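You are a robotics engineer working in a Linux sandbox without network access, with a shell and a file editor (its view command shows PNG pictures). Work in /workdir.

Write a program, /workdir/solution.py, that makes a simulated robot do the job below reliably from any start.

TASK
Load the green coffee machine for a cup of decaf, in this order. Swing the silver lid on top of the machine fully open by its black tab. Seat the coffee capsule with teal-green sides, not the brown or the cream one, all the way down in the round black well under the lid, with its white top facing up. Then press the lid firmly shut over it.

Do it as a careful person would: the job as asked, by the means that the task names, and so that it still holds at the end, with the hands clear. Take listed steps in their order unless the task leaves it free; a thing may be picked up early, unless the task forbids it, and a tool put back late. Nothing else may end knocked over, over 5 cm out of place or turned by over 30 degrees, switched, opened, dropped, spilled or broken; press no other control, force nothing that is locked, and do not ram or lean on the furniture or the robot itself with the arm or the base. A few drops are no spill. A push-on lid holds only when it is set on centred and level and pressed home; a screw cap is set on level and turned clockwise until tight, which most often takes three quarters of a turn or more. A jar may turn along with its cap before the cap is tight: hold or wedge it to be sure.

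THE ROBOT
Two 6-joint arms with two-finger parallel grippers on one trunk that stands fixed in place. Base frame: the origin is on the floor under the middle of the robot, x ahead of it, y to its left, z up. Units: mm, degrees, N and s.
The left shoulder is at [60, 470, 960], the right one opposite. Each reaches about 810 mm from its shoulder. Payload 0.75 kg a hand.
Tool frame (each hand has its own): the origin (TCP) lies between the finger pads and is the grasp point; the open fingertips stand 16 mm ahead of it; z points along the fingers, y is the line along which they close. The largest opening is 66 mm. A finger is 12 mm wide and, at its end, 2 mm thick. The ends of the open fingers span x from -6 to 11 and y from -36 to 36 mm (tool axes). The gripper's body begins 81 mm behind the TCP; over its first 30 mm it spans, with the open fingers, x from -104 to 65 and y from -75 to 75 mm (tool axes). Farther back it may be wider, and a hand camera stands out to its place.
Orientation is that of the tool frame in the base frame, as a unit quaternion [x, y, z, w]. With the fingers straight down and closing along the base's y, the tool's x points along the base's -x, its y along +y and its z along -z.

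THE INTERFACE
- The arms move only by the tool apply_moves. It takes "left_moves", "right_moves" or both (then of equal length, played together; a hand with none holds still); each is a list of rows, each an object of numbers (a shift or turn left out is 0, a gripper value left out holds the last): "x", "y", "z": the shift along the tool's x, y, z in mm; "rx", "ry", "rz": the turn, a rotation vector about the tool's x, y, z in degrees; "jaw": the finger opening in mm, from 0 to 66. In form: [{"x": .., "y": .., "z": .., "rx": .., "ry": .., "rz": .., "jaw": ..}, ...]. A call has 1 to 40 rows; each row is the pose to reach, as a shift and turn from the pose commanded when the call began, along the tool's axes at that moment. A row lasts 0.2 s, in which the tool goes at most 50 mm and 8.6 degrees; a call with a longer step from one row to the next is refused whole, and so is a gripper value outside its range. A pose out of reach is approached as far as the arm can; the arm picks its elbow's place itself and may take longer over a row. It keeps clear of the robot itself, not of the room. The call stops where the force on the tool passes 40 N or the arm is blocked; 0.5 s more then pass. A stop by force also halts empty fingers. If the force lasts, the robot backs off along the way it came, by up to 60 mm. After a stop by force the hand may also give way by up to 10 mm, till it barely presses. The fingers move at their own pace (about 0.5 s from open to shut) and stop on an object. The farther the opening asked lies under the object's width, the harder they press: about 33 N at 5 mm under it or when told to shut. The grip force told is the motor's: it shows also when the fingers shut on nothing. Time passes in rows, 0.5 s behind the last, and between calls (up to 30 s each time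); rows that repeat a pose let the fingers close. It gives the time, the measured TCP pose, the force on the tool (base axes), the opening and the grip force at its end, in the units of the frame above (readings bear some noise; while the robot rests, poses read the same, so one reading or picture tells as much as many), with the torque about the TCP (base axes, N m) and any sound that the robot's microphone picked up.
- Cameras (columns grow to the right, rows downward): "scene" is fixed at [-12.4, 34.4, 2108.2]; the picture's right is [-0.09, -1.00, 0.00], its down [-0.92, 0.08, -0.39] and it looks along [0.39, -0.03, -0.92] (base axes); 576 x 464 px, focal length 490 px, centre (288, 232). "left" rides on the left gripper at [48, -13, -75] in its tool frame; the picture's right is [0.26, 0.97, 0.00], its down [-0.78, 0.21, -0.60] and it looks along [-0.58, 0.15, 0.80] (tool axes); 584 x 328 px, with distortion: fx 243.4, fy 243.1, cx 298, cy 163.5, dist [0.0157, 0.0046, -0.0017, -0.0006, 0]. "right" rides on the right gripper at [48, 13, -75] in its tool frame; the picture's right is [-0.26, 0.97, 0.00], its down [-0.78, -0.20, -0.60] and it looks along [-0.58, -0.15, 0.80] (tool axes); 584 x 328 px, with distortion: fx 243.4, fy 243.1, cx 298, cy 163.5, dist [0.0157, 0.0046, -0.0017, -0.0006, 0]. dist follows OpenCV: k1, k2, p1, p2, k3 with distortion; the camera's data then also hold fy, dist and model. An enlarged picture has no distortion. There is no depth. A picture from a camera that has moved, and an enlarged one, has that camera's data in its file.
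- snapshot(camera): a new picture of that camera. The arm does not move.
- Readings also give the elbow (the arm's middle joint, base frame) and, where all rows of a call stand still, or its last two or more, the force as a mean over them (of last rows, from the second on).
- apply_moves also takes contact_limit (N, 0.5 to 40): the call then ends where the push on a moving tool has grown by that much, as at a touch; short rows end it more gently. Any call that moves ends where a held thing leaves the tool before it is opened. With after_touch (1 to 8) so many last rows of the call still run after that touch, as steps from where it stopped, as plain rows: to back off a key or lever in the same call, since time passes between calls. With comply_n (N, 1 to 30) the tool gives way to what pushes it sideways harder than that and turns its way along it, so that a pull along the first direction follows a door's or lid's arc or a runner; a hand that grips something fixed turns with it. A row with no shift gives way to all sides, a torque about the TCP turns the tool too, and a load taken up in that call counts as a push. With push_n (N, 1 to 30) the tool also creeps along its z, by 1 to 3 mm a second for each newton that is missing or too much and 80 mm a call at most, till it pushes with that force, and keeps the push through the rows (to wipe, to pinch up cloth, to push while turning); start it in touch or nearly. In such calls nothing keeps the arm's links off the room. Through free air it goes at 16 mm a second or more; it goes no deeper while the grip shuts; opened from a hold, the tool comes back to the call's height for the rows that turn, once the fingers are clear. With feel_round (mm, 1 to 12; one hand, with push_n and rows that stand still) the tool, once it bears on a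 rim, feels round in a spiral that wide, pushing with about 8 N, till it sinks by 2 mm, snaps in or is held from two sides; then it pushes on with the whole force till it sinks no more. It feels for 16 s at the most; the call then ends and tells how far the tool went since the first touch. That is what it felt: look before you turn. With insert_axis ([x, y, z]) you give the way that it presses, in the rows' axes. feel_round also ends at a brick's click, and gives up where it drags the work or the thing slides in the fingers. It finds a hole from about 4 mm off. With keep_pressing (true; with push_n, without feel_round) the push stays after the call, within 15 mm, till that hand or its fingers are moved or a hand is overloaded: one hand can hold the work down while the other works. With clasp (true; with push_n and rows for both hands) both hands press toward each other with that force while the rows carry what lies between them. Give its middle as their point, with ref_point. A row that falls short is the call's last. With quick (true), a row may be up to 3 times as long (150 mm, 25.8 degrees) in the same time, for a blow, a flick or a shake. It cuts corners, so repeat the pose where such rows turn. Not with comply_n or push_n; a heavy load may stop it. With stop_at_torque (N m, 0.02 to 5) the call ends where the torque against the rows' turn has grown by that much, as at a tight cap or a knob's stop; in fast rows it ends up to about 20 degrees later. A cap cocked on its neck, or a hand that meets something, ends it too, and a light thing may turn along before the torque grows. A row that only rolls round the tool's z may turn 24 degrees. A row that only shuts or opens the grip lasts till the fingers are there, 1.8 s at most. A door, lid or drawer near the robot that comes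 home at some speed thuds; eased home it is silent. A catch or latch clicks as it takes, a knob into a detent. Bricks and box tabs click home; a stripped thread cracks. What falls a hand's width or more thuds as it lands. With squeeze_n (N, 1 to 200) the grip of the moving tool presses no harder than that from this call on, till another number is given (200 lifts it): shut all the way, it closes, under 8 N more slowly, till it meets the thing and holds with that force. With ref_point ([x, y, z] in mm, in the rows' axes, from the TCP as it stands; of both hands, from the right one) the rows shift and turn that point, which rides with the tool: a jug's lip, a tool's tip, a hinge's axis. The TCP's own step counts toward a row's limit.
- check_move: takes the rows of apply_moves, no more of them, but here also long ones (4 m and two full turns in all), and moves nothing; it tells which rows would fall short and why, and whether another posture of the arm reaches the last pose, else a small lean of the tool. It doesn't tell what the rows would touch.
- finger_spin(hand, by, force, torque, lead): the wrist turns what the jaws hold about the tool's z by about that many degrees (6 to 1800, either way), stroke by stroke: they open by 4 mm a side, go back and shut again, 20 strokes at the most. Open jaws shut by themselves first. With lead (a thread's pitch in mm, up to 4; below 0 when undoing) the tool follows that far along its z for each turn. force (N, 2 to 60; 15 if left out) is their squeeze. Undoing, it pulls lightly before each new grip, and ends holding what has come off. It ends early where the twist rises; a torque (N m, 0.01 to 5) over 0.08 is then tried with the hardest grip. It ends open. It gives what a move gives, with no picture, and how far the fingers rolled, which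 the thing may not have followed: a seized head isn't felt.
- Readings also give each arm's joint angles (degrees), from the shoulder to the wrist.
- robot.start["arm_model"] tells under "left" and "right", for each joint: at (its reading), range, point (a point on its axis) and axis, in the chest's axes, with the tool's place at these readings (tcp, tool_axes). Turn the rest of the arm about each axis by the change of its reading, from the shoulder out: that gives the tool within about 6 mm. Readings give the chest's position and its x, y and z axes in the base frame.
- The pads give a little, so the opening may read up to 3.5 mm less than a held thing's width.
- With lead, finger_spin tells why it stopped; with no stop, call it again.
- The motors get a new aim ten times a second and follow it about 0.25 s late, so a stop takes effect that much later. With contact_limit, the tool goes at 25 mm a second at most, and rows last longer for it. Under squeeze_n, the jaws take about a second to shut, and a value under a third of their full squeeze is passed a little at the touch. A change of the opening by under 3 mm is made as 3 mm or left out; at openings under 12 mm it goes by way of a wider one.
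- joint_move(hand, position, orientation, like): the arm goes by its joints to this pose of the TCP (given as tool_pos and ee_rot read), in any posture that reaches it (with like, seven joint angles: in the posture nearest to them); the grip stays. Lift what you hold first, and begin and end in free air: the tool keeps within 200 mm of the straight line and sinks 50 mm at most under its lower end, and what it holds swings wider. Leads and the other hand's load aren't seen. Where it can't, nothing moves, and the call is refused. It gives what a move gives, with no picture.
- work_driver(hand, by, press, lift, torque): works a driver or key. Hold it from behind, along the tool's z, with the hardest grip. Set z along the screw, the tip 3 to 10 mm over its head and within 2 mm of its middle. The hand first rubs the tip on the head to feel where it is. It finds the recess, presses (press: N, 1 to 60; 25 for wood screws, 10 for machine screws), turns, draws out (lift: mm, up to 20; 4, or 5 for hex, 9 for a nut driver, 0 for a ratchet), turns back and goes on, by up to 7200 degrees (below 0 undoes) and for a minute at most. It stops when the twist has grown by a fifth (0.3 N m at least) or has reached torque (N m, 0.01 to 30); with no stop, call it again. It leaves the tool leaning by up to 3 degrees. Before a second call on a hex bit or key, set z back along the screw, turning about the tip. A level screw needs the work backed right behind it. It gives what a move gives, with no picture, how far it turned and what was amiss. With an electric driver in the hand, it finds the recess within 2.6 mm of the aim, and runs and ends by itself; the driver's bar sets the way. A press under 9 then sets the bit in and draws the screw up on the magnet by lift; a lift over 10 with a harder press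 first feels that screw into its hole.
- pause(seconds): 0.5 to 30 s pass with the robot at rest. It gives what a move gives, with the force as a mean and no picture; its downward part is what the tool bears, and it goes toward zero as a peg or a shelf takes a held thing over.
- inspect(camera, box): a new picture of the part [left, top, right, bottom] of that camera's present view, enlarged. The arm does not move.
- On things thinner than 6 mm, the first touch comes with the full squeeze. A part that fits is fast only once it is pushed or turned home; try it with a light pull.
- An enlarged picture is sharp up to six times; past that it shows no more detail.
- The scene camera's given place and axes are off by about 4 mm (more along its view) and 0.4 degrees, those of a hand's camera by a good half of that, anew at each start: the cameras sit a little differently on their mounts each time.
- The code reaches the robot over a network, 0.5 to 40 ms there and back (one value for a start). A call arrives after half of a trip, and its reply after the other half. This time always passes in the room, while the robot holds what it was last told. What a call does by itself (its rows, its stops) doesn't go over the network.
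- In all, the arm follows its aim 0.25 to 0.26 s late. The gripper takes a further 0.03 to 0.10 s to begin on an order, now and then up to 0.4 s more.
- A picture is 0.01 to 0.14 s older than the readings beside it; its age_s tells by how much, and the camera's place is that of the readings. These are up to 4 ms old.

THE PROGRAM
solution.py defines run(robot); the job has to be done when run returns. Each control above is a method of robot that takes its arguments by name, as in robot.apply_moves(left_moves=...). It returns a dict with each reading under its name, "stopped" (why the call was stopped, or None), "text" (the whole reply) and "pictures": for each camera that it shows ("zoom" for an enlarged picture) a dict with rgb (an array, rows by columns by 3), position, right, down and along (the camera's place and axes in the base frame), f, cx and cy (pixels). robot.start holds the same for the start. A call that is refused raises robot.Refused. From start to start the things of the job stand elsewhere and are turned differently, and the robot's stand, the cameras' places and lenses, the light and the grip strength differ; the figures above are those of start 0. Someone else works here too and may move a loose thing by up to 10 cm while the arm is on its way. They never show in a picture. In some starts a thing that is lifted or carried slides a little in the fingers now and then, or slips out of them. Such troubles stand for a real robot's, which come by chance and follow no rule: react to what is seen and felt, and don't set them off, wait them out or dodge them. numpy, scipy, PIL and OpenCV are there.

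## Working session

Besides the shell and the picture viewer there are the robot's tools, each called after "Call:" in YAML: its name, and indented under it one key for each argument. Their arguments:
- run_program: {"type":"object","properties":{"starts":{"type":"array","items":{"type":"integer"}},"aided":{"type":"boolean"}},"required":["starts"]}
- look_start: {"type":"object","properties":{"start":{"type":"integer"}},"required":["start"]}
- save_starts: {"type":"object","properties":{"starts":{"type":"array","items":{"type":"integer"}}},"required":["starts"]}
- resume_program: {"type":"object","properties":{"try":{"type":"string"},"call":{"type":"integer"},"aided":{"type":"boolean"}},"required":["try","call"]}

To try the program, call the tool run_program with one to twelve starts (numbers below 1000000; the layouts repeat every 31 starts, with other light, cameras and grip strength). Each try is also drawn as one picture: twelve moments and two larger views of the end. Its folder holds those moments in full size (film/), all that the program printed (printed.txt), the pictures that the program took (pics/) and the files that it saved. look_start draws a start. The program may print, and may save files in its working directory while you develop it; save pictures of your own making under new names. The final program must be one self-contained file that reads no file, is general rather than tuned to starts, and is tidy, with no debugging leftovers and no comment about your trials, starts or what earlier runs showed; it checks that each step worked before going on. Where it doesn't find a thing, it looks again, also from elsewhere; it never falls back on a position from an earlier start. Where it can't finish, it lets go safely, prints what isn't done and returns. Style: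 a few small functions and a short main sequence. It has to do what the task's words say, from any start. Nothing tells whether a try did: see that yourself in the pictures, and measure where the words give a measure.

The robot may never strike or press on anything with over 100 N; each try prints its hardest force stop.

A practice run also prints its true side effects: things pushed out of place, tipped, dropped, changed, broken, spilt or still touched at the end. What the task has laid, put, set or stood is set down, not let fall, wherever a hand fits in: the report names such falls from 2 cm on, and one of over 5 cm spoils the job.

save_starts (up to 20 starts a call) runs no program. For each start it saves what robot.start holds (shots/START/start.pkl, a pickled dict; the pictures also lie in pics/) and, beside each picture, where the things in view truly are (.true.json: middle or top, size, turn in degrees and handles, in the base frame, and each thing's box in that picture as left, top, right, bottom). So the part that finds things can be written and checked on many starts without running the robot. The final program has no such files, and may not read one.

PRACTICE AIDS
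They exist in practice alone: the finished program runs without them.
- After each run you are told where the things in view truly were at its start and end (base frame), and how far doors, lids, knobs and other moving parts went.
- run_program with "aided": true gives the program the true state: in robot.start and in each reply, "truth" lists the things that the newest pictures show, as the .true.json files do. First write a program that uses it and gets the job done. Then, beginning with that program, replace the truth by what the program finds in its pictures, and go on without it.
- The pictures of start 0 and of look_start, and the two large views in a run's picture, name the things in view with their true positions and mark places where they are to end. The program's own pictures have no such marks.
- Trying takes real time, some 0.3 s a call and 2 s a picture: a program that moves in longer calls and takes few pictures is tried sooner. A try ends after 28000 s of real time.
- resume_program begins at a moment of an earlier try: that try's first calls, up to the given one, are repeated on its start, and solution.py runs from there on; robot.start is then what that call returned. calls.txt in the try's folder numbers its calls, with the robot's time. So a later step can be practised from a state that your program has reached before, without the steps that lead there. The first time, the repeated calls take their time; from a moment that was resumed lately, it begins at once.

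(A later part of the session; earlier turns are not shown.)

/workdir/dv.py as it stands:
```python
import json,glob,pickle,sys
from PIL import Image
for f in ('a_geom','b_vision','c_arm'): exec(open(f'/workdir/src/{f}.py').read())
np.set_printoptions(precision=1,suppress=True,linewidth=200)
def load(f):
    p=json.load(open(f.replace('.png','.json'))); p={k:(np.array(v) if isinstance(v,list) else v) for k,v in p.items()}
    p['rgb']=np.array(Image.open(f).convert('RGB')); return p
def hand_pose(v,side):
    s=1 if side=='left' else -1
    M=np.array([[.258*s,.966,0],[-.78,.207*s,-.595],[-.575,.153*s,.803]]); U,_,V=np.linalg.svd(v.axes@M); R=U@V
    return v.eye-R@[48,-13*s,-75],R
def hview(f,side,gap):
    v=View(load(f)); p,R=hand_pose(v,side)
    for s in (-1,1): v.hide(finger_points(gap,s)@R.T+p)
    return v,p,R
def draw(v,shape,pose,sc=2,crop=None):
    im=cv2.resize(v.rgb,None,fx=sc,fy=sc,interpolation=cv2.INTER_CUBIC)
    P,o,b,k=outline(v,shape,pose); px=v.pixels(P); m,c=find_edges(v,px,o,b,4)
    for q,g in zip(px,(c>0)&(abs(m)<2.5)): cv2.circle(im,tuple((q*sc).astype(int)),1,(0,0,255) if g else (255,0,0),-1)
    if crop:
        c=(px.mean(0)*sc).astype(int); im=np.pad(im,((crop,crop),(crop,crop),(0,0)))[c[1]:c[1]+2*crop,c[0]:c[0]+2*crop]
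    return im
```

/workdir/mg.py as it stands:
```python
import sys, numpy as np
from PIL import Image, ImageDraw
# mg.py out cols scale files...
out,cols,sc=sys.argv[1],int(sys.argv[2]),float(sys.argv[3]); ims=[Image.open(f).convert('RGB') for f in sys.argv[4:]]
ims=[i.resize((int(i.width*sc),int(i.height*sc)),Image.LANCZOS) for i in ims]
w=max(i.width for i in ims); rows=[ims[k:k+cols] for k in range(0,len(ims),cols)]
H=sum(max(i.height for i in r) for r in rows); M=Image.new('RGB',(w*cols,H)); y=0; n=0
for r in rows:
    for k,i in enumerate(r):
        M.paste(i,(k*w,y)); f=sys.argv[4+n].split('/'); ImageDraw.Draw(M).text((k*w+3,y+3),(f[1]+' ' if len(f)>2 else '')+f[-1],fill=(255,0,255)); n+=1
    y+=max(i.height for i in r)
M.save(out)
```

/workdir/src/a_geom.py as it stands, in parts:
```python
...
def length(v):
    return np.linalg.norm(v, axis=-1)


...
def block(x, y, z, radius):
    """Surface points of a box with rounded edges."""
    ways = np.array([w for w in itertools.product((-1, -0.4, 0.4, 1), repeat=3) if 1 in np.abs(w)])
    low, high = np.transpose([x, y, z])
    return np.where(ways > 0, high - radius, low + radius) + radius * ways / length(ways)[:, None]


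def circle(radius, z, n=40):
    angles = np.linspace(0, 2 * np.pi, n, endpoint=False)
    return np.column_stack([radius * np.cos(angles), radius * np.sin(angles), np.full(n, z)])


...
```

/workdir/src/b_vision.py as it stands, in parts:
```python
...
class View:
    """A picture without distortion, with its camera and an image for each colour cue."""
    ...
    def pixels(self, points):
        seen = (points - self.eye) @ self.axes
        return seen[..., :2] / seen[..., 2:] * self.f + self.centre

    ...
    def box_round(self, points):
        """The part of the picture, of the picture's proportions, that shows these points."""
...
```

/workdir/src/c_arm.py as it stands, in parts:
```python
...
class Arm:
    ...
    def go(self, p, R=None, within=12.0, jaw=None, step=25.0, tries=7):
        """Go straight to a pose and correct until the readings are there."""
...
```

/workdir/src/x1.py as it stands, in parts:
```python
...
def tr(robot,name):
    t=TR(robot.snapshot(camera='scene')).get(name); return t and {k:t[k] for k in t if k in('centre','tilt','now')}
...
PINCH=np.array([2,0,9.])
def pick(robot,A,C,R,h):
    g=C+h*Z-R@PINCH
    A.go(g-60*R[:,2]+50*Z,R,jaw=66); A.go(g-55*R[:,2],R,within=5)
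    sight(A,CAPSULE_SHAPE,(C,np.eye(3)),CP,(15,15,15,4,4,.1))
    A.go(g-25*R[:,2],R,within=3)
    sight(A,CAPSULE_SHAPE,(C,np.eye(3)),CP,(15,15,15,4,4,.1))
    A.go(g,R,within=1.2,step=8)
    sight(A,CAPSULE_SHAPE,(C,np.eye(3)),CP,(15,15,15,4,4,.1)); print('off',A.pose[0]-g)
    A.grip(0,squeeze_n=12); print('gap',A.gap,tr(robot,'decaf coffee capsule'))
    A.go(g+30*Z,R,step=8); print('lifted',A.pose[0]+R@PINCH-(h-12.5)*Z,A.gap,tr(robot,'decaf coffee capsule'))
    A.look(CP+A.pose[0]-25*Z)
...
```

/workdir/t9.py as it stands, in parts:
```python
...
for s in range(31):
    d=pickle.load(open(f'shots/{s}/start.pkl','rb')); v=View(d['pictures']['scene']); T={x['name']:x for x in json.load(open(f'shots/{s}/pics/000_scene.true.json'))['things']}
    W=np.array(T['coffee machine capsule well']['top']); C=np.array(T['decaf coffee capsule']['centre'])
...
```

View /workdir/start0/pics/000_scene.png

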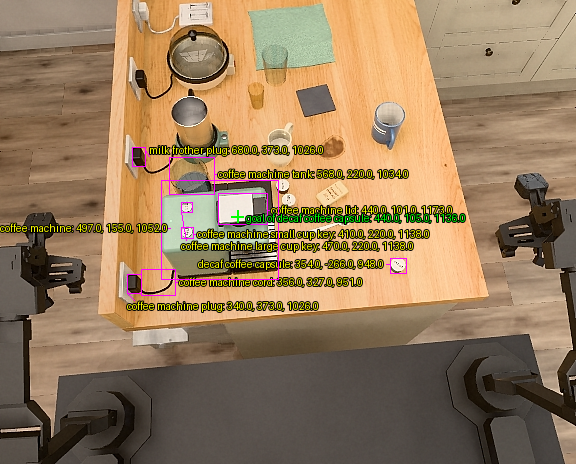

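```bash
cd /workdir; cat runs/009_start0/printed.txt | head -70; ls runs/009_start0 runs/009_start0/pics | head -80; cat shots/0/pics/000_scene.true.json | python3 -c "
import json,sys
for t in json.load(sys.stdin)['things']: print(t)"
```

```text
  go left [13.0, 1.4] [1.09, 0.52]
sight left 0.88 shift [-5.5 -7.9  7.4] twist [ 0.4 -2.8 -1.2]
sight left 0.79 shift [ -4.9 -11.    8.8] twist [ 0.8 -1.8 -0.5]
  go left [3.6, 3.5, 2.9] [1.05, 0.4]
15 [ 0.2  5.4 -0.7] [-1.3 -3.7 -6.2] 31.2 
45 [ 4.5  2.8 -0.8] [  8.2 -17.    5. ] 63.1 
75 [-1.9  0.6  3.1] [  5.8 -16.6   9. ] 86.1 
92 [-0.1 -3.3  0.7] [  7.4 -20.    8.8] 100.0 
{'centre': [440.0, 154.0, 1217.0], 'now': 100.0}
sight right 0.93 shift [4.5 6.3 8.9] twist [-4.5  3.6 -0. ]
sight right 0.95 shift [0.4 5.9 5.4] twist [-6.2  5.3  0. ]
  go right [2.0, 2.4, 1.0] [1.05, 0.44]
sight right 0.92 shift [-1.1  5.5  1.6] twist [-6.8  7.4  0.1]
off [-1.8  0.1 -4.5]
gap 31.9 {'centre': [353.0, -264.0, 949.0], 'tilt': 0}
lifted [ 353.  -267.9  983.9] 31.9 {'centre': [356.0, -267.0, 991.0], 'tilt': 3}
  go right [10.1, 2.5] [1.23, 0.44]
carried [326.7 -28.3 979.1] 31.9 {'centre': [327.0, -25.0, 985.0], 'tilt': 5}
  go right [3.0, 1.9] [1.18, 0.48]
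down [325.2 -30.7 946.7] 31.9 {'centre': [324.0, -27.0, 952.0], 'tilt': 5}
staged [323. -28. 936.] [325. -30. 936.]
  go left [16.3, 3.3] [1.01, 0.51]
sight left 0.47 shift [  4.4   4.4 -30. ] twist [ 2.  -1.8 -0.5]
sight left 0.38 shift [ 11.5  19.6 -47.7] twist [ 1.6 -0.8 -0.6]
  go left [2.0, 2.7, 2.6, 1.9, 0.9] [1.06, 0.21]
sight left 0.27 shift [ 21.1  37.9 -71.7] twist [ 0.9  0.9 -0.6]
off [  9.3  18.5 -24.8]
gap 0.0 {'centre': [319.0, 31.0, 948.0], 'tilt': 0}
lifted [322.2 -27.  977.3] 0.0 {'centre': [319.0, 31.0, 948.0], 'tilt': 0}
tilt 57
Traceback (most recent call last):
  File "solution.py", line 422, in run
    L.go(hold(W+[-115,-50,10],R),tool(62,-10)); L.go(hold(W+[-110,-20,45],R),R,within=5)
                                                ~~~~^^^^^^^^^^^^^^^^^^^^^^^^^^^^^^^^^^^^
  File "solution.py", line 378, in go
    ERR.clear(); r=_g(s,*a,**k)
                   ~~^^^^^^^^^^
  File "solution.py", line 341, in go
    stops += not self.follow(between(self.pose, goal, step, 5), jaw)
                 ~~~~~~~~~~~^^^^^^^^^^^^^^^^^^^^^^^^^^^^^^^^^^^^^^^^
  File "solution.py", line 376, in follow
    ok=_f(s,path,jaw); ERR.append(round(float(length(s.pose[0]-path[-1][0])),1) if ok else 'STOP'); return ok
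  File "solution.py", line 326, in follow
    raise Unfinished(f"the {self.side} arm cannot reach {np.round(p)}")
<run_path>.Unfinished: the left arm cannot reach [ 324.   84. 1209.]
runs/009_start0:
calls.txt
film
film.png
pics
printed.txt
solution.py

runs/009_start0/pics:
000_left.json
000_left.png
000_right.json
000_right.png
000_scene.json
000_scene.png
005_zoom.json
005_zoom.png
007_zoom.json
007_zoom.png
014_scene.json
014_scene.png
016_scene.json
016_scene.png
018_scene.json
018_scene.png
020_scene.json
020_scene.png
024_scene.json
024_scene.png
027_zoom.json
027_zoom.png
029_zoom.json
029_zoom.png
034_zoom.json
034_zoom.png
036_scene.json
036_scene.png
038_scene.json
038_scene.png
039_zoom.json
039_zoom.png
042_scene.json
042_scene.png
045_scene.json
045_scene.png
050_scene.json
050_scene.png
056_zoom.json
056_zoom.png
058_zoom.json
058_zoom.png
065_zoom.json
065_zoom.png
068_scene.json
068_scene.png
070_scene.json
070_scene.png
071_zoom.json
071_zoom.png
{'name': 'coffee machine lid', 'centre': [440.0, 101.0, 1173.0], 'handles': [[440.0, 56.0, 1174.0]], 'moves': 'turns', 'axis': [-1.0, 0.0, 0.0], 'pivot': [440.0, 146.0, 1173.0], 'now': -0.0, 'shut_open': [0.0, 100.0], 'box': [218, 193, 267, 224]}
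{'name': 'decaf coffee capsule', 'centre': [354.0, -266.0, 948.0], 'size': [36.0, 34.0, 25.0], 'yaw': 43.0, 'tilt': 0, 'foot_top_z': [936.0, 961.0], 'box': [390, 258, 406, 273]}
{'name': 'coffee machine capsule well', 'top': [440.0, 105.0, 1136.0], 'size': [42.0, 42.0], 'yaw': 0.0}
{'name': 'coffee machine plug', 'centre': [340.0, 373.0, 1026.0], 'size': [36.0, 40.0, 43.0], 'yaw': 0.0, 'tilt': 90, 'foot_top_z': [1006.0, 1046.0], 'box': [127, 274, 141, 293]}
{'name': 'coffee machine cord', 'centre': [356.0, 327.0, 951.0], 'corners': [[400.0, 280.0, 946.0], [400.0, 280.0, 946.0], [340.0, 363.0, 967.0], [340.0, 362.0, 960.0]], 'top_z': 996.0, 'box': [141, 269, 175, 295]}
{'name': 'coffee machine small cup key', 'centre': [410.0, 220.0, 1138.0], 'handles': [[410.0, 220.0, 1140.0]], 'moves': 'slides', 'axis': [0.0, 0.0, -1.0], 'now': -0.0, 'shut_open': [0.0, 2.0], 'box': [181, 227, 193, 238]}
{'name': 'coffee machine large cup key', 'centre': [470.0, 220.0, 1138.0], 'handles': [[470.0, 220.0, 1140.0]], 'moves': 'slides', 'axis': [0.0, 0.0, -1.0], 'now': -0.0, 'shut_open': [0.0, 2.0], 'box': [181, 202, 192, 212]}
{'name': 'coffee machine', 'centre': [497.0, 155.0, 1052.0], 'size': [255.0, 250.0, 232.0], 'yaw': 0.0, 'tilt': 0, 'foot_top_z': [936.0, 1168.0], 'box': [161, 180, 278, 279]}
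{'name': 'coffee machine tank', 'centre': [568.0, 220.0, 1034.0], 'size': [90.0, 90.0, 160.0], 'yaw': 0.0, 'tilt': 0, 'foot_top_z': [954.0, 1114.0], 'box': [169, 157, 214, 194]}
{'name': 'milk frother plug', 'centre': [680.0, 373.0, 1026.0], 'size': [36.0, 40.0, 43.0], 'yaw': 0.0, 'tilt': 90, 'foot_top_z': [1006.0, 1046.0], 'box': [132, 147, 145, 166]}
```

```bash
cd /workdir; python3 - <<'E'
s=open('src/x1.py').read()
s=s.replace("""    A.go(g-60*R[:,2]+50*Z,R,jaw=66); A.go(g-55*R[:,2],R,within=5)
""","""    A.go(g-60*R[:,2]+50*Z,R,jaw=66)
    C=np.array(tr(robot,'decaf coffee capsule')['centre'])-12*Z; g=C+h*Z-R@PINCH; print('C',C)
    A.go(g-55*R[:,2],R,within=5)
""")
open('src/x1.py','w').write(s)
E
cat src/a_geom.py src/b_vision.py src/c_arm.py src/x1.py > solution.py
```

```text
(no output)
```

Call:
run_program:
  starts: [0,3]
  aided: true

```text
start 0: the program ran to its end; ended at 116 s after 137 calls; force stops 0; side effects: none; picture: runs/010_start0/film.png
truly, at the start (base frame, mm): coffee machine lid middle [440.0, 101.0, 1173.0], turned to -0.0 degrees (shut 0.0, open 100.0); decaf coffee capsule middle [354.0, -266.0, 948.0], turned 43.0 degrees; coffee machine capsule well top [440.0, 105.0, 1136.0], turned 0.0 degrees; coffee machine plug middle [340.0, 373.0, 1026.0], turned 0.0 degrees; coffee machine cord middle [356.0, 327.0, 951.0]; coffee machine small cup key middle [410.0, 220.0, 1138.0], slid to -0.0 (shut 0.0, open 2.0); coffee machine large cup key middle [470.0, 220.0, 1138.0], slid to -0.0 (shut 0.0, open 2.0); coffee machine middle [497.0, 155.0, 1052.0], turned 0.0 degrees; coffee machine tank middle [568.0, 220.0, 1034.0], turned 0.0 degrees; milk frother plug middle [680.0, 373.0, 1026.0], turned 0.0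 degrees
truly, at the end (base frame, mm): coffee machine lid middle [440.0, 101.0, 1173.0], turned to -0.0 degrees (shut 0.0, open 100.0); decaf coffee capsule middle [436.0, 105.0, 1148.0], turned 105.0 degrees; coffee machine capsule well top [440.0, 105.0, 1136.0], turned 0.0 degrees; coffee machine plug middle [340.0, 373.0, 1026.0], turned 0.0 degrees; coffee machine small cup key middle [410.0, 220.0, 1138.0], slid to -0.0 (shut 0.0, open 2.0); coffee machine large cup key middle [470.0, 220.0, 1138.0], slid to -0.0 (shut 0.0, open 2.0); coffee machine cord middle [356.0, 327.0, 951.0]; coffee machine middle [498.0, 155.0, 1052.0], turned 0.0 degrees; coffee machine tank middle [568.0, 220.0, 1034.0], turned 0.0 degrees; stirring spoon middle [480.0, -110.0, 940.0], turned -165.0 degrees; milk frother plug middle [680.0, 373.0, 1026.0], turned 0.0 degrees; wrapped shortbread middle [570.0, -130.0, 943.0], turned -150.0 degrees
truly, parts that move: coffee machine lid turns from 0 (shut) to 100 (open) degrees: -0 at the start, -0 to 100 on the way, -0 at the end; coffee machine small cup key slides from 0 (shut) to 2 (open) mm: -0 at the start, -0 to -0 on the way, -0 at the end; coffee machine large cup key slides from 0 (shut) to 2 (open) mm: -0 at the start, -0 to -0 on the way, -0 at the end
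6.  936.]
sight right 1.0 shift [4.  6.6 2.2] twist [-2.7 -1.   0. ]
sight right 1.0 shift [2.1 6.4 0.9] twist [-3.1 -1.2  0. ]
  go right [2.7, 3.0, 2.4, 0.8] [0.91, 0.42]
sight right 1.0 shift [ 2.   5.6 -0.4] twist [-2.6 -1.3 -0. ]
off [-0.3 -0.1 -1.1]
gap 33.1 {'centre': [354.0, -266.0, 949.0], 'tilt': 0}
lifted [ 351.4 -268.1  977.1] 33.1 {'centre': [351.0, -270.0, 977.0], 'tilt': 1}
  go right [4.9, 3.2] [0.87, 0.42]
carried [325.3 -29.  975.5] 33.1 {'centre': [322.0, -29.0, 974.0], 'tilt': 1}
  go right [3.8, 1.6] [1.01, 0.42]
down [325.7 -29.8 949.9] 33.1 {'centre': [322.0, -29.0, 949.0], 'tilt': 1}
staged [322. -29. 936.] [325. -30. 936.]
C [322. -29. 936.]
sight left 1.0 shift [-13.9 -13.7   7.3] twist [ 0.6 -1.2 -0.4]
sight left 1.0 shift [-13.3 -12.6   5.5] twist [ 0.9 -1.4 -0.4]
sight left 0.98 shift [-13.4 -11.9   4.7] twist [ 1.  -1.1 -0.4]
off [0.  1.3 0.1]
gap 33.1 {'centre': [324.0, -27.0, 949.0], 'tilt': 0}
lifted [319.  -27.6 973.3] 33.1 {'centre': [320.0, -24.0, 974.0], 'tilt': 1}
tilt 57
sight left 0.73 shift [-4.2 -4.9 15.5] twist [ 1.7  1.  -3.5]
cap [ 338.6  108.5 1204.8] 33.1 {'centre': [335.0, 107.0, 1197.0], 'tilt': 1} {'centre': [440.0, 154.0, 1217.0], 'now': 100.0}
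  go left [2.7, 1.5] [0.95, 0.36]
sight left 0.88 shift [-3.8 -8.1  7.9] twist [ 1.  -2.3 -1.3]
cap [ 386.5   98.9 1180.2] 33.1 {'centre': [383.0, 100.0, 1180.0], 'tilt': 3} {'centre': [440.0, 154.0, 1217.0], 'now': 100.0}
  go left [2.4, 1.5] [0.95, 0.36]
sight left 0.9 shift [-4.2 -7.9  6.8] twist [ 1.5 -2.9 -0.7]
cap [ 440.1  102.6 1188.6] 33.1 {'centre': [436.0, 105.0, 1189.0], 'tilt': 1} {'centre': [440.0, 154.0, 1217.0], 'now': 100.0}
  go left [3.4, 2.2, 2.5, 1.9, 1.6, 1.8, 5.0] [1.09, 0.3]
in [ 439.9  103.2 1166.3] [  9.7 -19.7   9.1] {'centre': [436.0, 105.0, 1167.0], 'tilt': 1}
let go {'centre': [436.0, 105.0, 1148.0], 'tilt': 0}
  go left [4.9, 3.9] [0.87, 0.3]
95 [1.2 0.1 1.5] 85.4 
70 [ 0.3 -0.5 -0.1] 60.0 
45 [ 0.6 -0.7 -0.6] 35.1 
20 [ 0.7 -0.5  0.6] 11.3 
  go left [4.5, 2.4] [1.04, 0.36]
0 [-1.6  0.1  4.1] [ 10.7 -20.6  10.2] -0.0 
1 [-1.7  1.4  4.3] [  9.7 -19.8  11.5] -0.0 
2 [-1.6  2.6  4. ] [  9.9 -19.1  12. ] -0.0 
3 [-1.4  3.4  3.8] [  8.2 -17.9  12.1] -0.0 
4 [-2.5  5.4  3.9] [  7.8 -15.6  13.3] -0.0 
5 [-2.3  5.8  3.8] [  7.3 -14.8  15.7] -0.0 
6 [-2.6  7.8  3.5] [  6.9 -14.1  15.6] -0.0 
7 [-2.6  8.1  3.4] [  6. -14.  18.] -0.0 
8 [-2.8  9.1  3.4] [  5.9 -12.5  19.2] -0.0 
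  go left [34.0, 1.7] [1.0, 0.36]
  go left [13.9, 5.1] [0.8, 0.36]

start 3: the program ran to its end; ended at 115 s after 134 calls; force stops 0; side effects: none; picture: runs/010_start3/film.png
truly, at the start (base frame, mm): coffee machine lid middle [440.0, 51.0, 1173.0], turned to -0.0 degrees (shut 0.0, open 100.0); decaf coffee capsule middle [340.0, -372.0, 948.0], turned 64.0 degrees; coffee machine capsule well top [440.0, 55.0, 1136.0], turned 0.0 degrees; coffee machine plug middle [340.0, 323.0, 1026.0], turned 0.0 degrees; coffee machine cord middle [356.0, 277.0, 951.0]; coffee machine small cup key middle [410.0, 170.0, 1138.0], slid to -0.0 (shut 0.0, open 2.0); coffee machine large cup key middle [470.0, 170.0, 1138.0], slid to -0.0 (shut 0.0, open 2.0); coffee machine middle [497.0, 105.0, 1052.0], turned 0.0 degrees; stirring spoon middle [480.0, -160.0, 940.0], turned -165.0 degrees; coffee machine tank middle [568.0, 170.0, 1034.0], turned 0.0 degrees; milk frother plug middle [680.0, 323.0, 1026.0], turned 0.0 degrees
truly, at the end (base frame, mm): coffee machine lid middle [444.0, 47.0, 1173.0], turned to -0.0 degrees (shut 0.0, open 100.0); decaf coffee capsule middle [444.0, 50.0, 1148.0], turned 132.0 degrees; coffee machine capsule well top [444.0, 51.0, 1136.0], turned 1.0 degrees; coffee machine plug middle [340.0, 323.0, 1026.0], turned 0.0 degrees; coffee machine small cup key middle [411.0, 165.0, 1138.0], slid to -0.0 (shut 0.0, open 2.0); coffee machine cord middle [356.0, 274.0, 951.0]; coffee machine large cup key middle [471.0, 167.0, 1138.0], slid to -0.0 (shut 0.0, open 2.0); coffee machine middle [500.0, 102.0, 1052.0], turned 1.0 degrees; stirring spoon middle [480.0, -160.0, 940.0], turned -165.0 degrees; coffee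 machine tank middle [569.0, 169.0, 1034.0], turned 1.0 degrees; wrapped shortbread middle [570.0, -180.0, 943.0], turned -150.0 degrees; milk frother plug middle [680.0, 323.0, 1026.0], turned 0.0 degrees
truly, parts that move: coffee machine lid turns from 0 (shut) to 100 (open) degrees: -0 at the start, -0 to 100 on the way, -0 at the end; coffee machine small cup key slides from 0 (shut) to 2 (open) mm: -0 at the start, -0 to -0 on the way, -0 at the end; coffee machine large cup key slides from 0 (shut) to 2 (open) mm: -0 at the start, -0 to -0 on the way, -0 at the end; milk frother start key slides from 0 (shut) to 2 (open) mm: -0 at the start, -0 to -0 on the way, -0 at the end
 ] 85.1 
92 [-0.8  0.1 -0.5] [  6.7 -19.   10.2] 100.0 
{'centre': [442.0, 102.0, 1217.0], 'now': 100.0}
C [ 340. -372.  936.]
sight right 1.0 shift [-3.1  0.3  2.7] twist [-1.6  1.4  0. ]
sight right 1.0 shift [-3.1 -0.1  1.8] twist [-1.8  1.2 -0. ]
sight right 1.0 shift [-2.8 -0.3  1.2] twist [-1.5  1.1 -0. ]
off [ 0.  -0.4  0.4]
gap 31.6 {'centre': [341.0, -375.0, 949.0], 'tilt': 0}
lifted [ 339.4 -370.9  980.9] 31.6 {'centre': [340.0, -373.0, 982.0], 'tilt': 0}
carried [324.7 -80.4 976.5] 31.6 {'centre': [328.0, -87.0, 980.0], 'tilt': 2}
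  go right [2.6, 2.8] [0.83, 0.65]
down [324.5 -79.6 945.8] 31.6 {'centre': [328.0, -86.0, 949.0], 'tilt': 1}
staged [328. -86. 936.] [325. -80. 936.]
  go left [22.7, 3.2] [0.98, 0.44]
C [328. -86. 936.]
sight left 1.0 shift [-5.3 -7.   4.6] twist [ 2.8 -3.  -0.9]
sight left 1.0 shift [-5.3 -6.7  3.3] twist [ 2.9 -3.  -1. ]
sight left 0.94 shift [-6.3 -6.   2.4] twist [ 2.8 -3.  -1. ]
off [-1.3  0.1 -1.5]
gap 33.5 {'centre': [328.0, -87.0, 949.0], 'tilt': 0}
lifted [326.2 -86.  973.1] 33.5 {'centre': [326.0, -85.0, 974.0], 'tilt': 1}
tilt 73
sight left 0.88 shift [-7.3 -5.4 10.7] twist [ 1.4 -3.7  0.7]
cap [ 328.8   55.6 1203.4] 33.5 {'centre': [332.0, 56.0, 1202.0], 'tilt': 15} {'centre': [442.0, 102.0, 1217.0], 'now': 100.0}
sight left 0.92 shift [-7.2 -4.1  7. ] twist [ 3.  -3.8 -1.5]
cap [ 385.4   55.2 1183.7] 33.5 {'centre': [388.0, 53.0, 1186.0], 'tilt': 15} {'centre': [442.0, 102.0, 1217.0], 'now': 100.0}
sight left 0.92 shift [-7.1 -2.7  9.2] twist [ 1.6 -6.2  0.5]
cap [ 440.4   54.3 1190.9] 33.5 {'centre': [443.0, 50.0, 1190.0], 'tilt': 14} {'centre': [442.0, 102.0, 1217.0], 'now': 100.0}
  go left [1.7, 1.4, 5.0, 4.5, 1.4, 2.8, 0.5] [1.18, 0.36]
  go left [2.0, 2.7, 1.0] [1.14, 0.36]
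in [ 439.5   53.7 1167.2] [-7.3 13.  -0.7] {'centre': [442.0, 50.0, 1166.0], 'tilt': 12}
let go {'centre': [444.0, 50.0, 1148.0], 'tilt': 0}
  go left [4.9, 4.0, 1.4] [0.94, 0.36]
95 [ 0.6 -1.1 -0.4] 81.2 
70 [0.3 0.  0.9] 60.0 
45 [ 0.3 -0.7 -1.1] 33.4 
20 [-0.2  0.  -1.2] -0.0 
0 [0.9 1.6 8.1] [  9.6 -25.   11.4] -0.0 
1 [1.  2.7 7.9] [  7.2 -23.5  12. ] -0.0 
2 [0.8 4.  7.7] [  7.6 -20.5  12.6] -0.0 
3 [0.5 5.6 7.5] [  7.4 -20.2  14. ] -0.0 
4 [0.4 6.7 7.3] [  7.5 -20.   13.9] -0.0 
5 [0.2 7.3 7.3] [  6.1 -18.   16. ] -0.0 
6 [-0.1  8.5  7.2] [  5.2 -17.5  16.8] -0.0 
7 [-0.6 10.   7.3] [  6.9 -16.3  18.2] -0.0 
8 [-0.6 10.7  6.8] [  6.2 -16.   20. ] -0.0 
  go left [32.9, 4.8] [1.18, 0.29]
  go left [15.5, 8.2] [0.95, 0.23]
```

```bash
cd /workdir; ls runs/010_start0/pics | grep zoom.png | tr '\n' ' '; echo; head -12 runs/010_start3/printed.txt; grep -n -i -E "click|thud|heard" runs/010_start0/calls.txt runs/010_start3/calls.txt | head; tail -30 runs/010_start0/calls.txt | cut -c1-170
```

```text
005_zoom.png 007_zoom.png 032_zoom.png 034_zoom.png 040_zoom.png 045_zoom.png 062_zoom.png 064_zoom.png 066_zoom.png 072_zoom.png 076_zoom.png 081_zoom.png 086_zoom.png 099_zoom.png 104_zoom.png 105_zoom.png 
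  go left [15.3, 2.1] [1.25, 0.65]
sight left 0.9 shift [-2.3 -5.8  5.9] twist [ 2.5 -3.7  0.5]
  go left [7.0, 3.9] [1.22, 0.47]
sight left 0.81 shift [-2.  -5.3  6.9] twist [ 2.7 -3.1 -0.9]
  go left [3.5, 2.1, 2.0] [1.14, 0.38]
  go left [3.3, 3.1, 2.8] [1.14, 0.45]
15 [-0.4  2.2  2.6] [-16.8  22.8 -12.2] 29.8 
45 [ 4.8  2.3 -2.4] [  7.2 -25.2  10.5] 60.3 
75 [1.  0.7 3.1] [  7.5 -22.1  11. ] 85.1 
92 [-0.8  0.1 -0.5] [  6.7 -19.   10.2] 100.0 
{'centre': [442.0, 102.0, 1217.0], 'now': 100.0}
C [ 340. -372.  936.]
108 97.4 s pause
109 97.4 s snapshot
110 99.3 s apply_moves
111 100.8 s pause
112 100.8 s snapshot
113 102.1 s apply_moves
114 102.8 s apply_moves
115 103.6 s apply_moves
116 104.5 s apply_moves
117 104.5 s snapshot
118 105.2 s apply_moves
119 105.2 s snapshot
120 105.9 s apply_moves
121 105.9 s snapshot
122 106.7 s apply_moves
123 106.7 s snapshot
124 107.4 s apply_moves
125 107.4 s snapshot
126 108.1 s apply_moves
127 108.1 s snapshot
128 108.8 s apply_moves
129 108.8 s snapshot
130 109.5 s apply_moves
131 109.5 s snapshot
132 110.3 s apply_moves
133 110.3 s snapshot
134 111.2 s apply_moves
135 112.1 s apply_moves
136 115.6 s apply_moves
137 116.3 s apply_moves
```

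View /workdir/runs/010_start3/film.png

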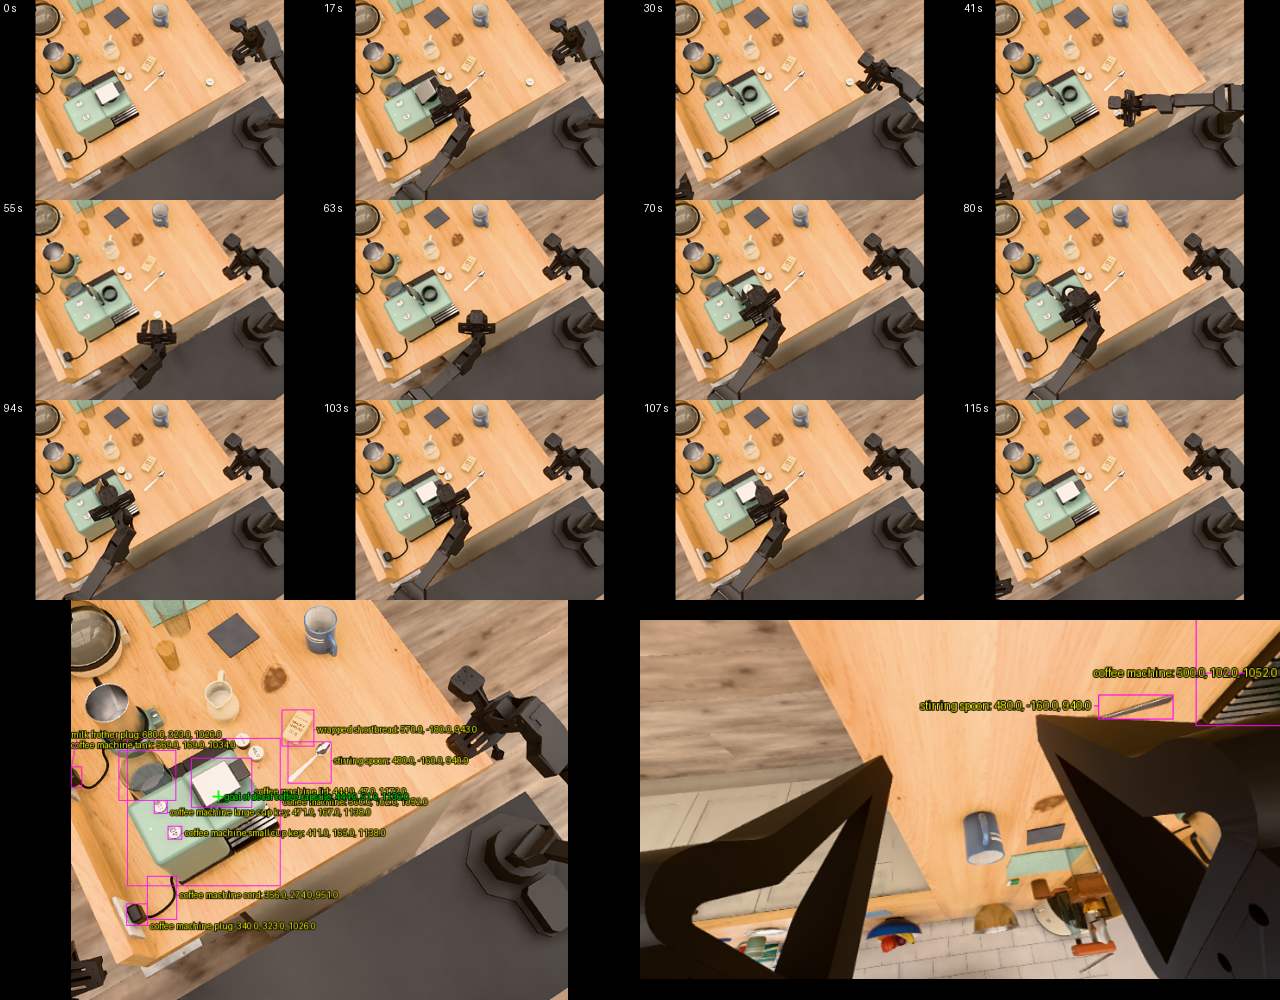

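```bash
cd /workdir; P=runs/010_start3/pics; ls $P | grep zoom.png | tr '\n' ' '; F=($(ls $P/*zoom.png)); python3 mg.py v/a.png 3 0.8 ${F[0]} ${F[7]} ${F[8]} ${F[9]} ${F[10]} ${F[11]} ${F[12]} ${F[13]} ${F[14]}; python3 -c "
import pickle
d=pickle.load(open('shots/0/start.pkl','rb')); m=d['arm_model']['left']
for k in m: print(k,m[k])
print(d.keys())"
```

```text
005_zoom.png 008_zoom.png 032_zoom.png 034_zoom.png 036_zoom.png 042_zoom.png 059_zoom.png 061_zoom.png 063_zoom.png 069_zoom.png 073_zoom.png 077_zoom.png 081_zoom.png 096_zoom.png 101_zoom.png 102_zoom.png at [0.14, -19.22, 0.0, 90.79, -0.07, 108.86, 0.11]
range [[-175.0, 175.0], [-104.0, 70.0], [0.0, 0.0], [2.0, 178.0], [-175.0, 175.0], [-105.0, 126.0], [-175.0, 175.0]]
point [[60.0, 470.0, -48.1], [60.0, 470.0, 0.0], [60.0, 470.0, 0.0], [17.5, 470.1, 302.9], [207.2, 469.6, 366.1], [302.1, 469.4, 397.7], [301.3, 469.5, 293.0]]
axis [[0.0, 0.0, -1.0], [0.0024, 1.0, 0.0], [0.0, 0.0, 0.0], [0.0024, 1.0, 0.0], [-0.9487, 0.0023, -0.3161], [0.0021, 1.0, 0.0011], [0.0074, -0.0011, 1.0]]
slides [False, False, False, False, False, False, False]
tcp [300.7, 469.6, 198.0]
tool_axes [[-1.0, -0.0006, 0.0066], [-0.0006, 1.0, 0.0011], [-0.0066, 0.0011, -1.0]]
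dict_keys(['stopped', 'text', 'time', 'left_tool_pos', 'left_ee_rot', 'left_contact_force', 'left_torque', 'left_finger_gap', 'left_gripper_force', 'left_joint angles', 'left_elbow', 'right_tool_pos', 'right_ee_rot', 'right_contact_force', 'right_torque', 'right_finger_gap', 'right_gripper_force', 'right_joint angles', 'right_elbow', 'chest position', 'chest axes', 'pictures', 'arm_model'])
```

View /workdir/v/a.png

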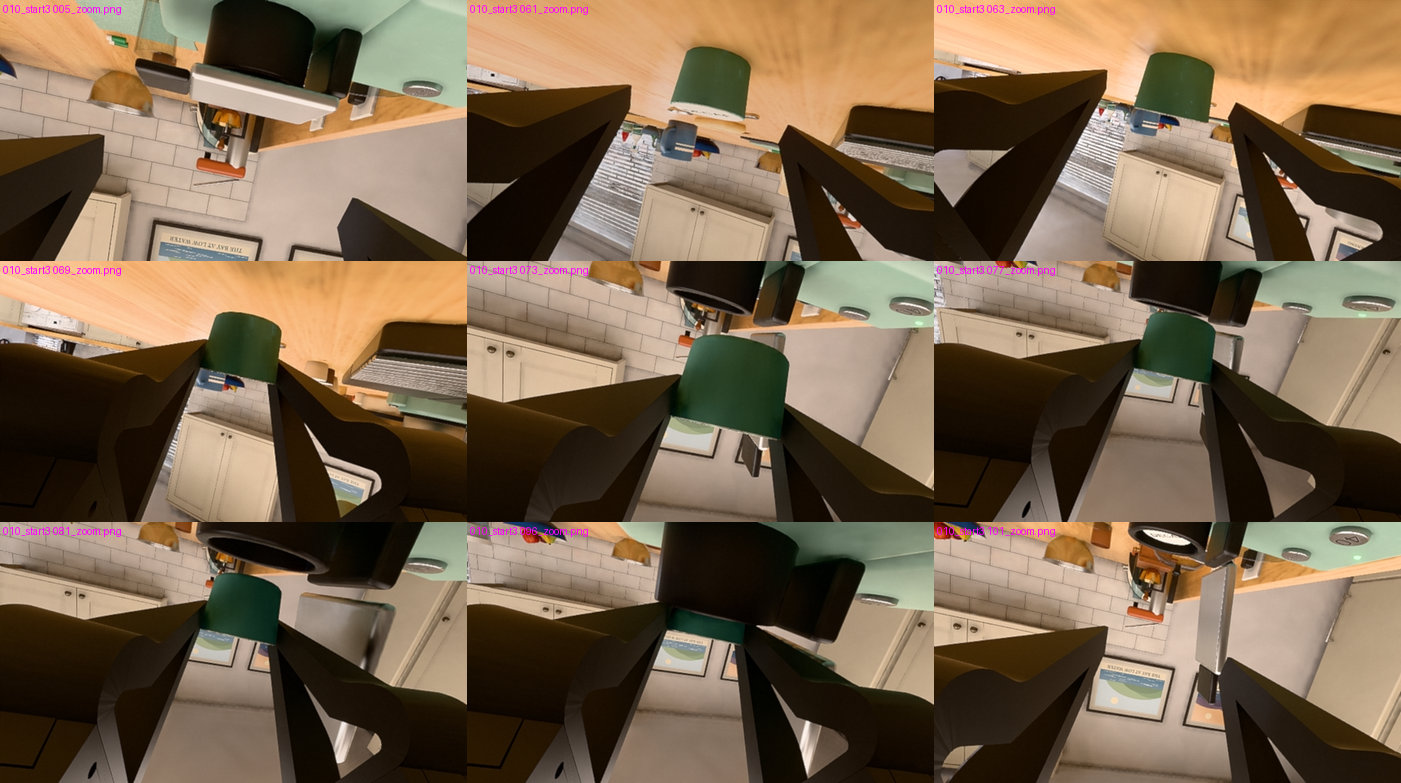

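```bash
cd /workdir; cat > t10.py <<'E'
exec(open('dv.py').read())
ims=[]
for s in range(31):
    d=pickle.load(open(f'shots/{s}/start.pkl','rb')); v=View(d['pictures']['scene']); T={x['name']:x for x in json.load(open(f'shots/{s}/pics/000_scene.true.json'))['things']}
    C=np.array(T['decaf coffee capsule']['centre']); W=np.array(T['coffee machine capsule well']['top'])
    xs,ys=np.meshgrid(np.arange(700,200,-2.5),np.arange(150,-500,-2.5),indexing='ij'); xs=xs+W[0]-440
    px=v.pixels(np.stack([xs,ys+W[1]-55,np.full(xs.shape,936)],-1)).astype(np.float32)
    im=cv2.remap(v.rgb,px[...,0],px[...,1],cv2.INTER_CUBIC)
    cv2.circle(im,(int((150+W[1]-55-C[1])/2.5),int((700+W[0]-440-C[0])/2.5)),18,(255,0,255),1); cv2.putText(im,str(s),(2,14),0,.5,(255,0,255),2)
    ims.append(im)
ims+=[ims[0]*0]*5
Image.fromarray(np.vstack([np.hstack(ims[k:k+6]) for k in range(0,36,6)])).save('v/a.png')
E
python3 t10.py
```

```text
(no output)
```

View /workdir/v/a.png

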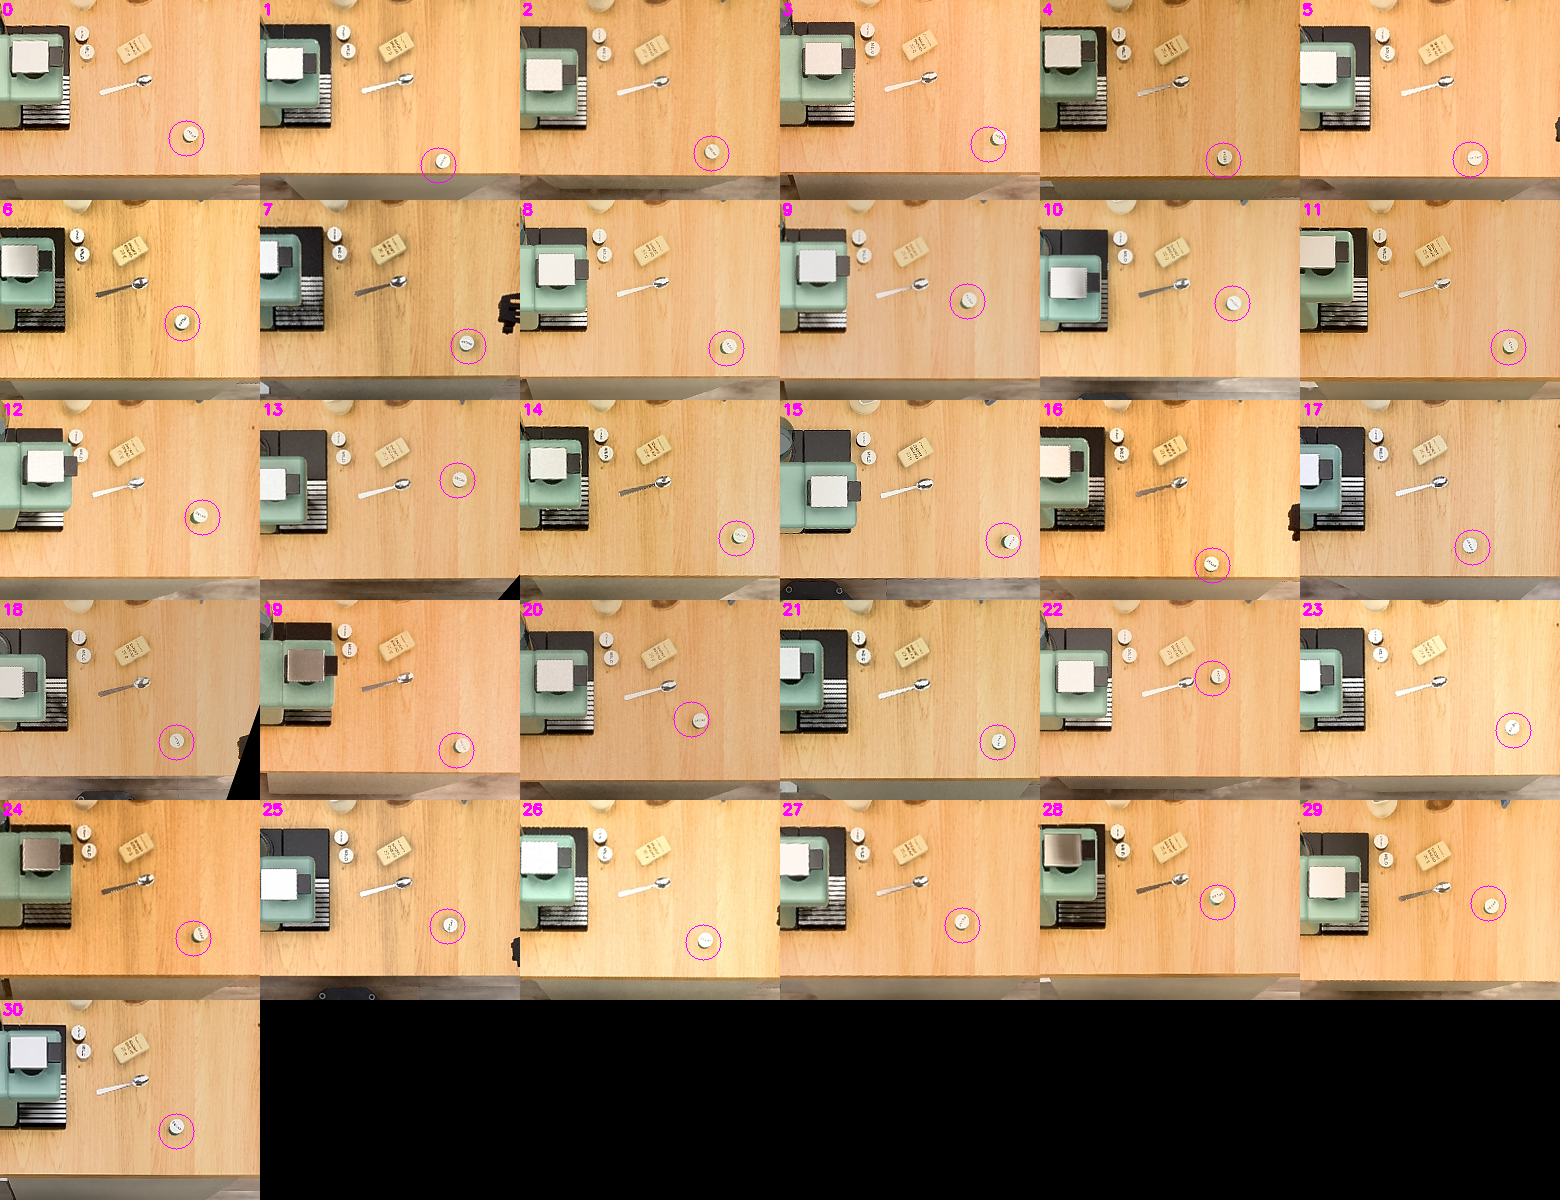

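```bash
cd /workdir; cat > t11.py <<'E'
exec(open('dv.py').read())
out=[]
for s in range(31):
    d=pickle.load(open(f'shots/{s}/start.pkl','rb')); v=View(d['pictures']['scene']); T={x['name']:x for x in json.load(open(f'shots/{s}/pics/000_scene.true.json'))['things']}
    C=np.array(T['decaf coffee capsule']['centre']); r=v.eye-C
    out.append((round(np.degrees(np.arctan2(length(r[:2]),r[2]))),s,int(length(r)),v.eye.astype(int).tolist()))
print(sorted(out))
E
python3 t11.py
cat src/a_geom.py src/b_vision.py > solution.py; cat >> solution.py <<'E'
def run(robot):
    T={t['name']:t for t in robot.start['truth']}; W=np.array(T['coffee machine capsule well']['top']); C=np.array(T['decaf coffee capsule']['centre'])
    v=View(robot.start['pictures']['scene'])
    for p in (C,W+[135,-110,-180]): robot.inspect(camera='scene',box=v.box_round(p[None]))
    robot.inspect(camera='scene',box=v.box_round(W+block((-90,90),(-90,190),(-20,100),1)))
E
```

```text
[(6, 18, 1176, [219, -255, 2117]), (11, 17, 1219, [246, -123, 2144]), (11, 25, 1218, [237, -140, 2144]), (12, 5, 1208, [80, -146, 2129]), (12, 23, 1235, [286, -115, 2155]), (14, 1, 1224, [111, -47, 2135]), (14, 13, 1229, [266, -177, 2139]), (14, 16, 1204, [24, -155, 2116]), (15, 2, 1244, [205, -2, 2150]), (17, 21, 1223, [155, -141, 2119]), (18, 7, 1188, [-5, -245, 2080]), (18, 10, 1260, [214, -23, 2149]), (18, 20, 1249, [112, 36, 2134]), (18, 29, 1255, [171, -42, 2141]), (19, 26, 1223, [-10, -113, 2102]), (19, 27, 1228, [58, -25, 2109]), (21, 4, 1230, [-73, -59, 2094]), (21, 6, 1240, [15, -72, 2107]), (21, 22, 1272, [162, 13, 2137]), (22, 0, 1253, [-12, 34, 2108]), (22, 11, 1227, [-66, -85, 2085]), (22, 14, 1287, [35, -31, 2142]), (23, 8, 1289, [137, 78, 2134]), (23, 19, 1283, [160, 172, 2125]), (24, 3, 1294, [37, 66, 2128]),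 (24, 30, 1251, [-36, 4, 2093]), (25, 15, 1357, [291, 170, 2174]), (26, 9, 1292, [50, 94, 2106]), (26, 24, 1278, [-18, 73, 2101]), (26, 28, 1255, [-44, 5, 2077]), (30, 12, 1325, [66, 207, 2098])]
```

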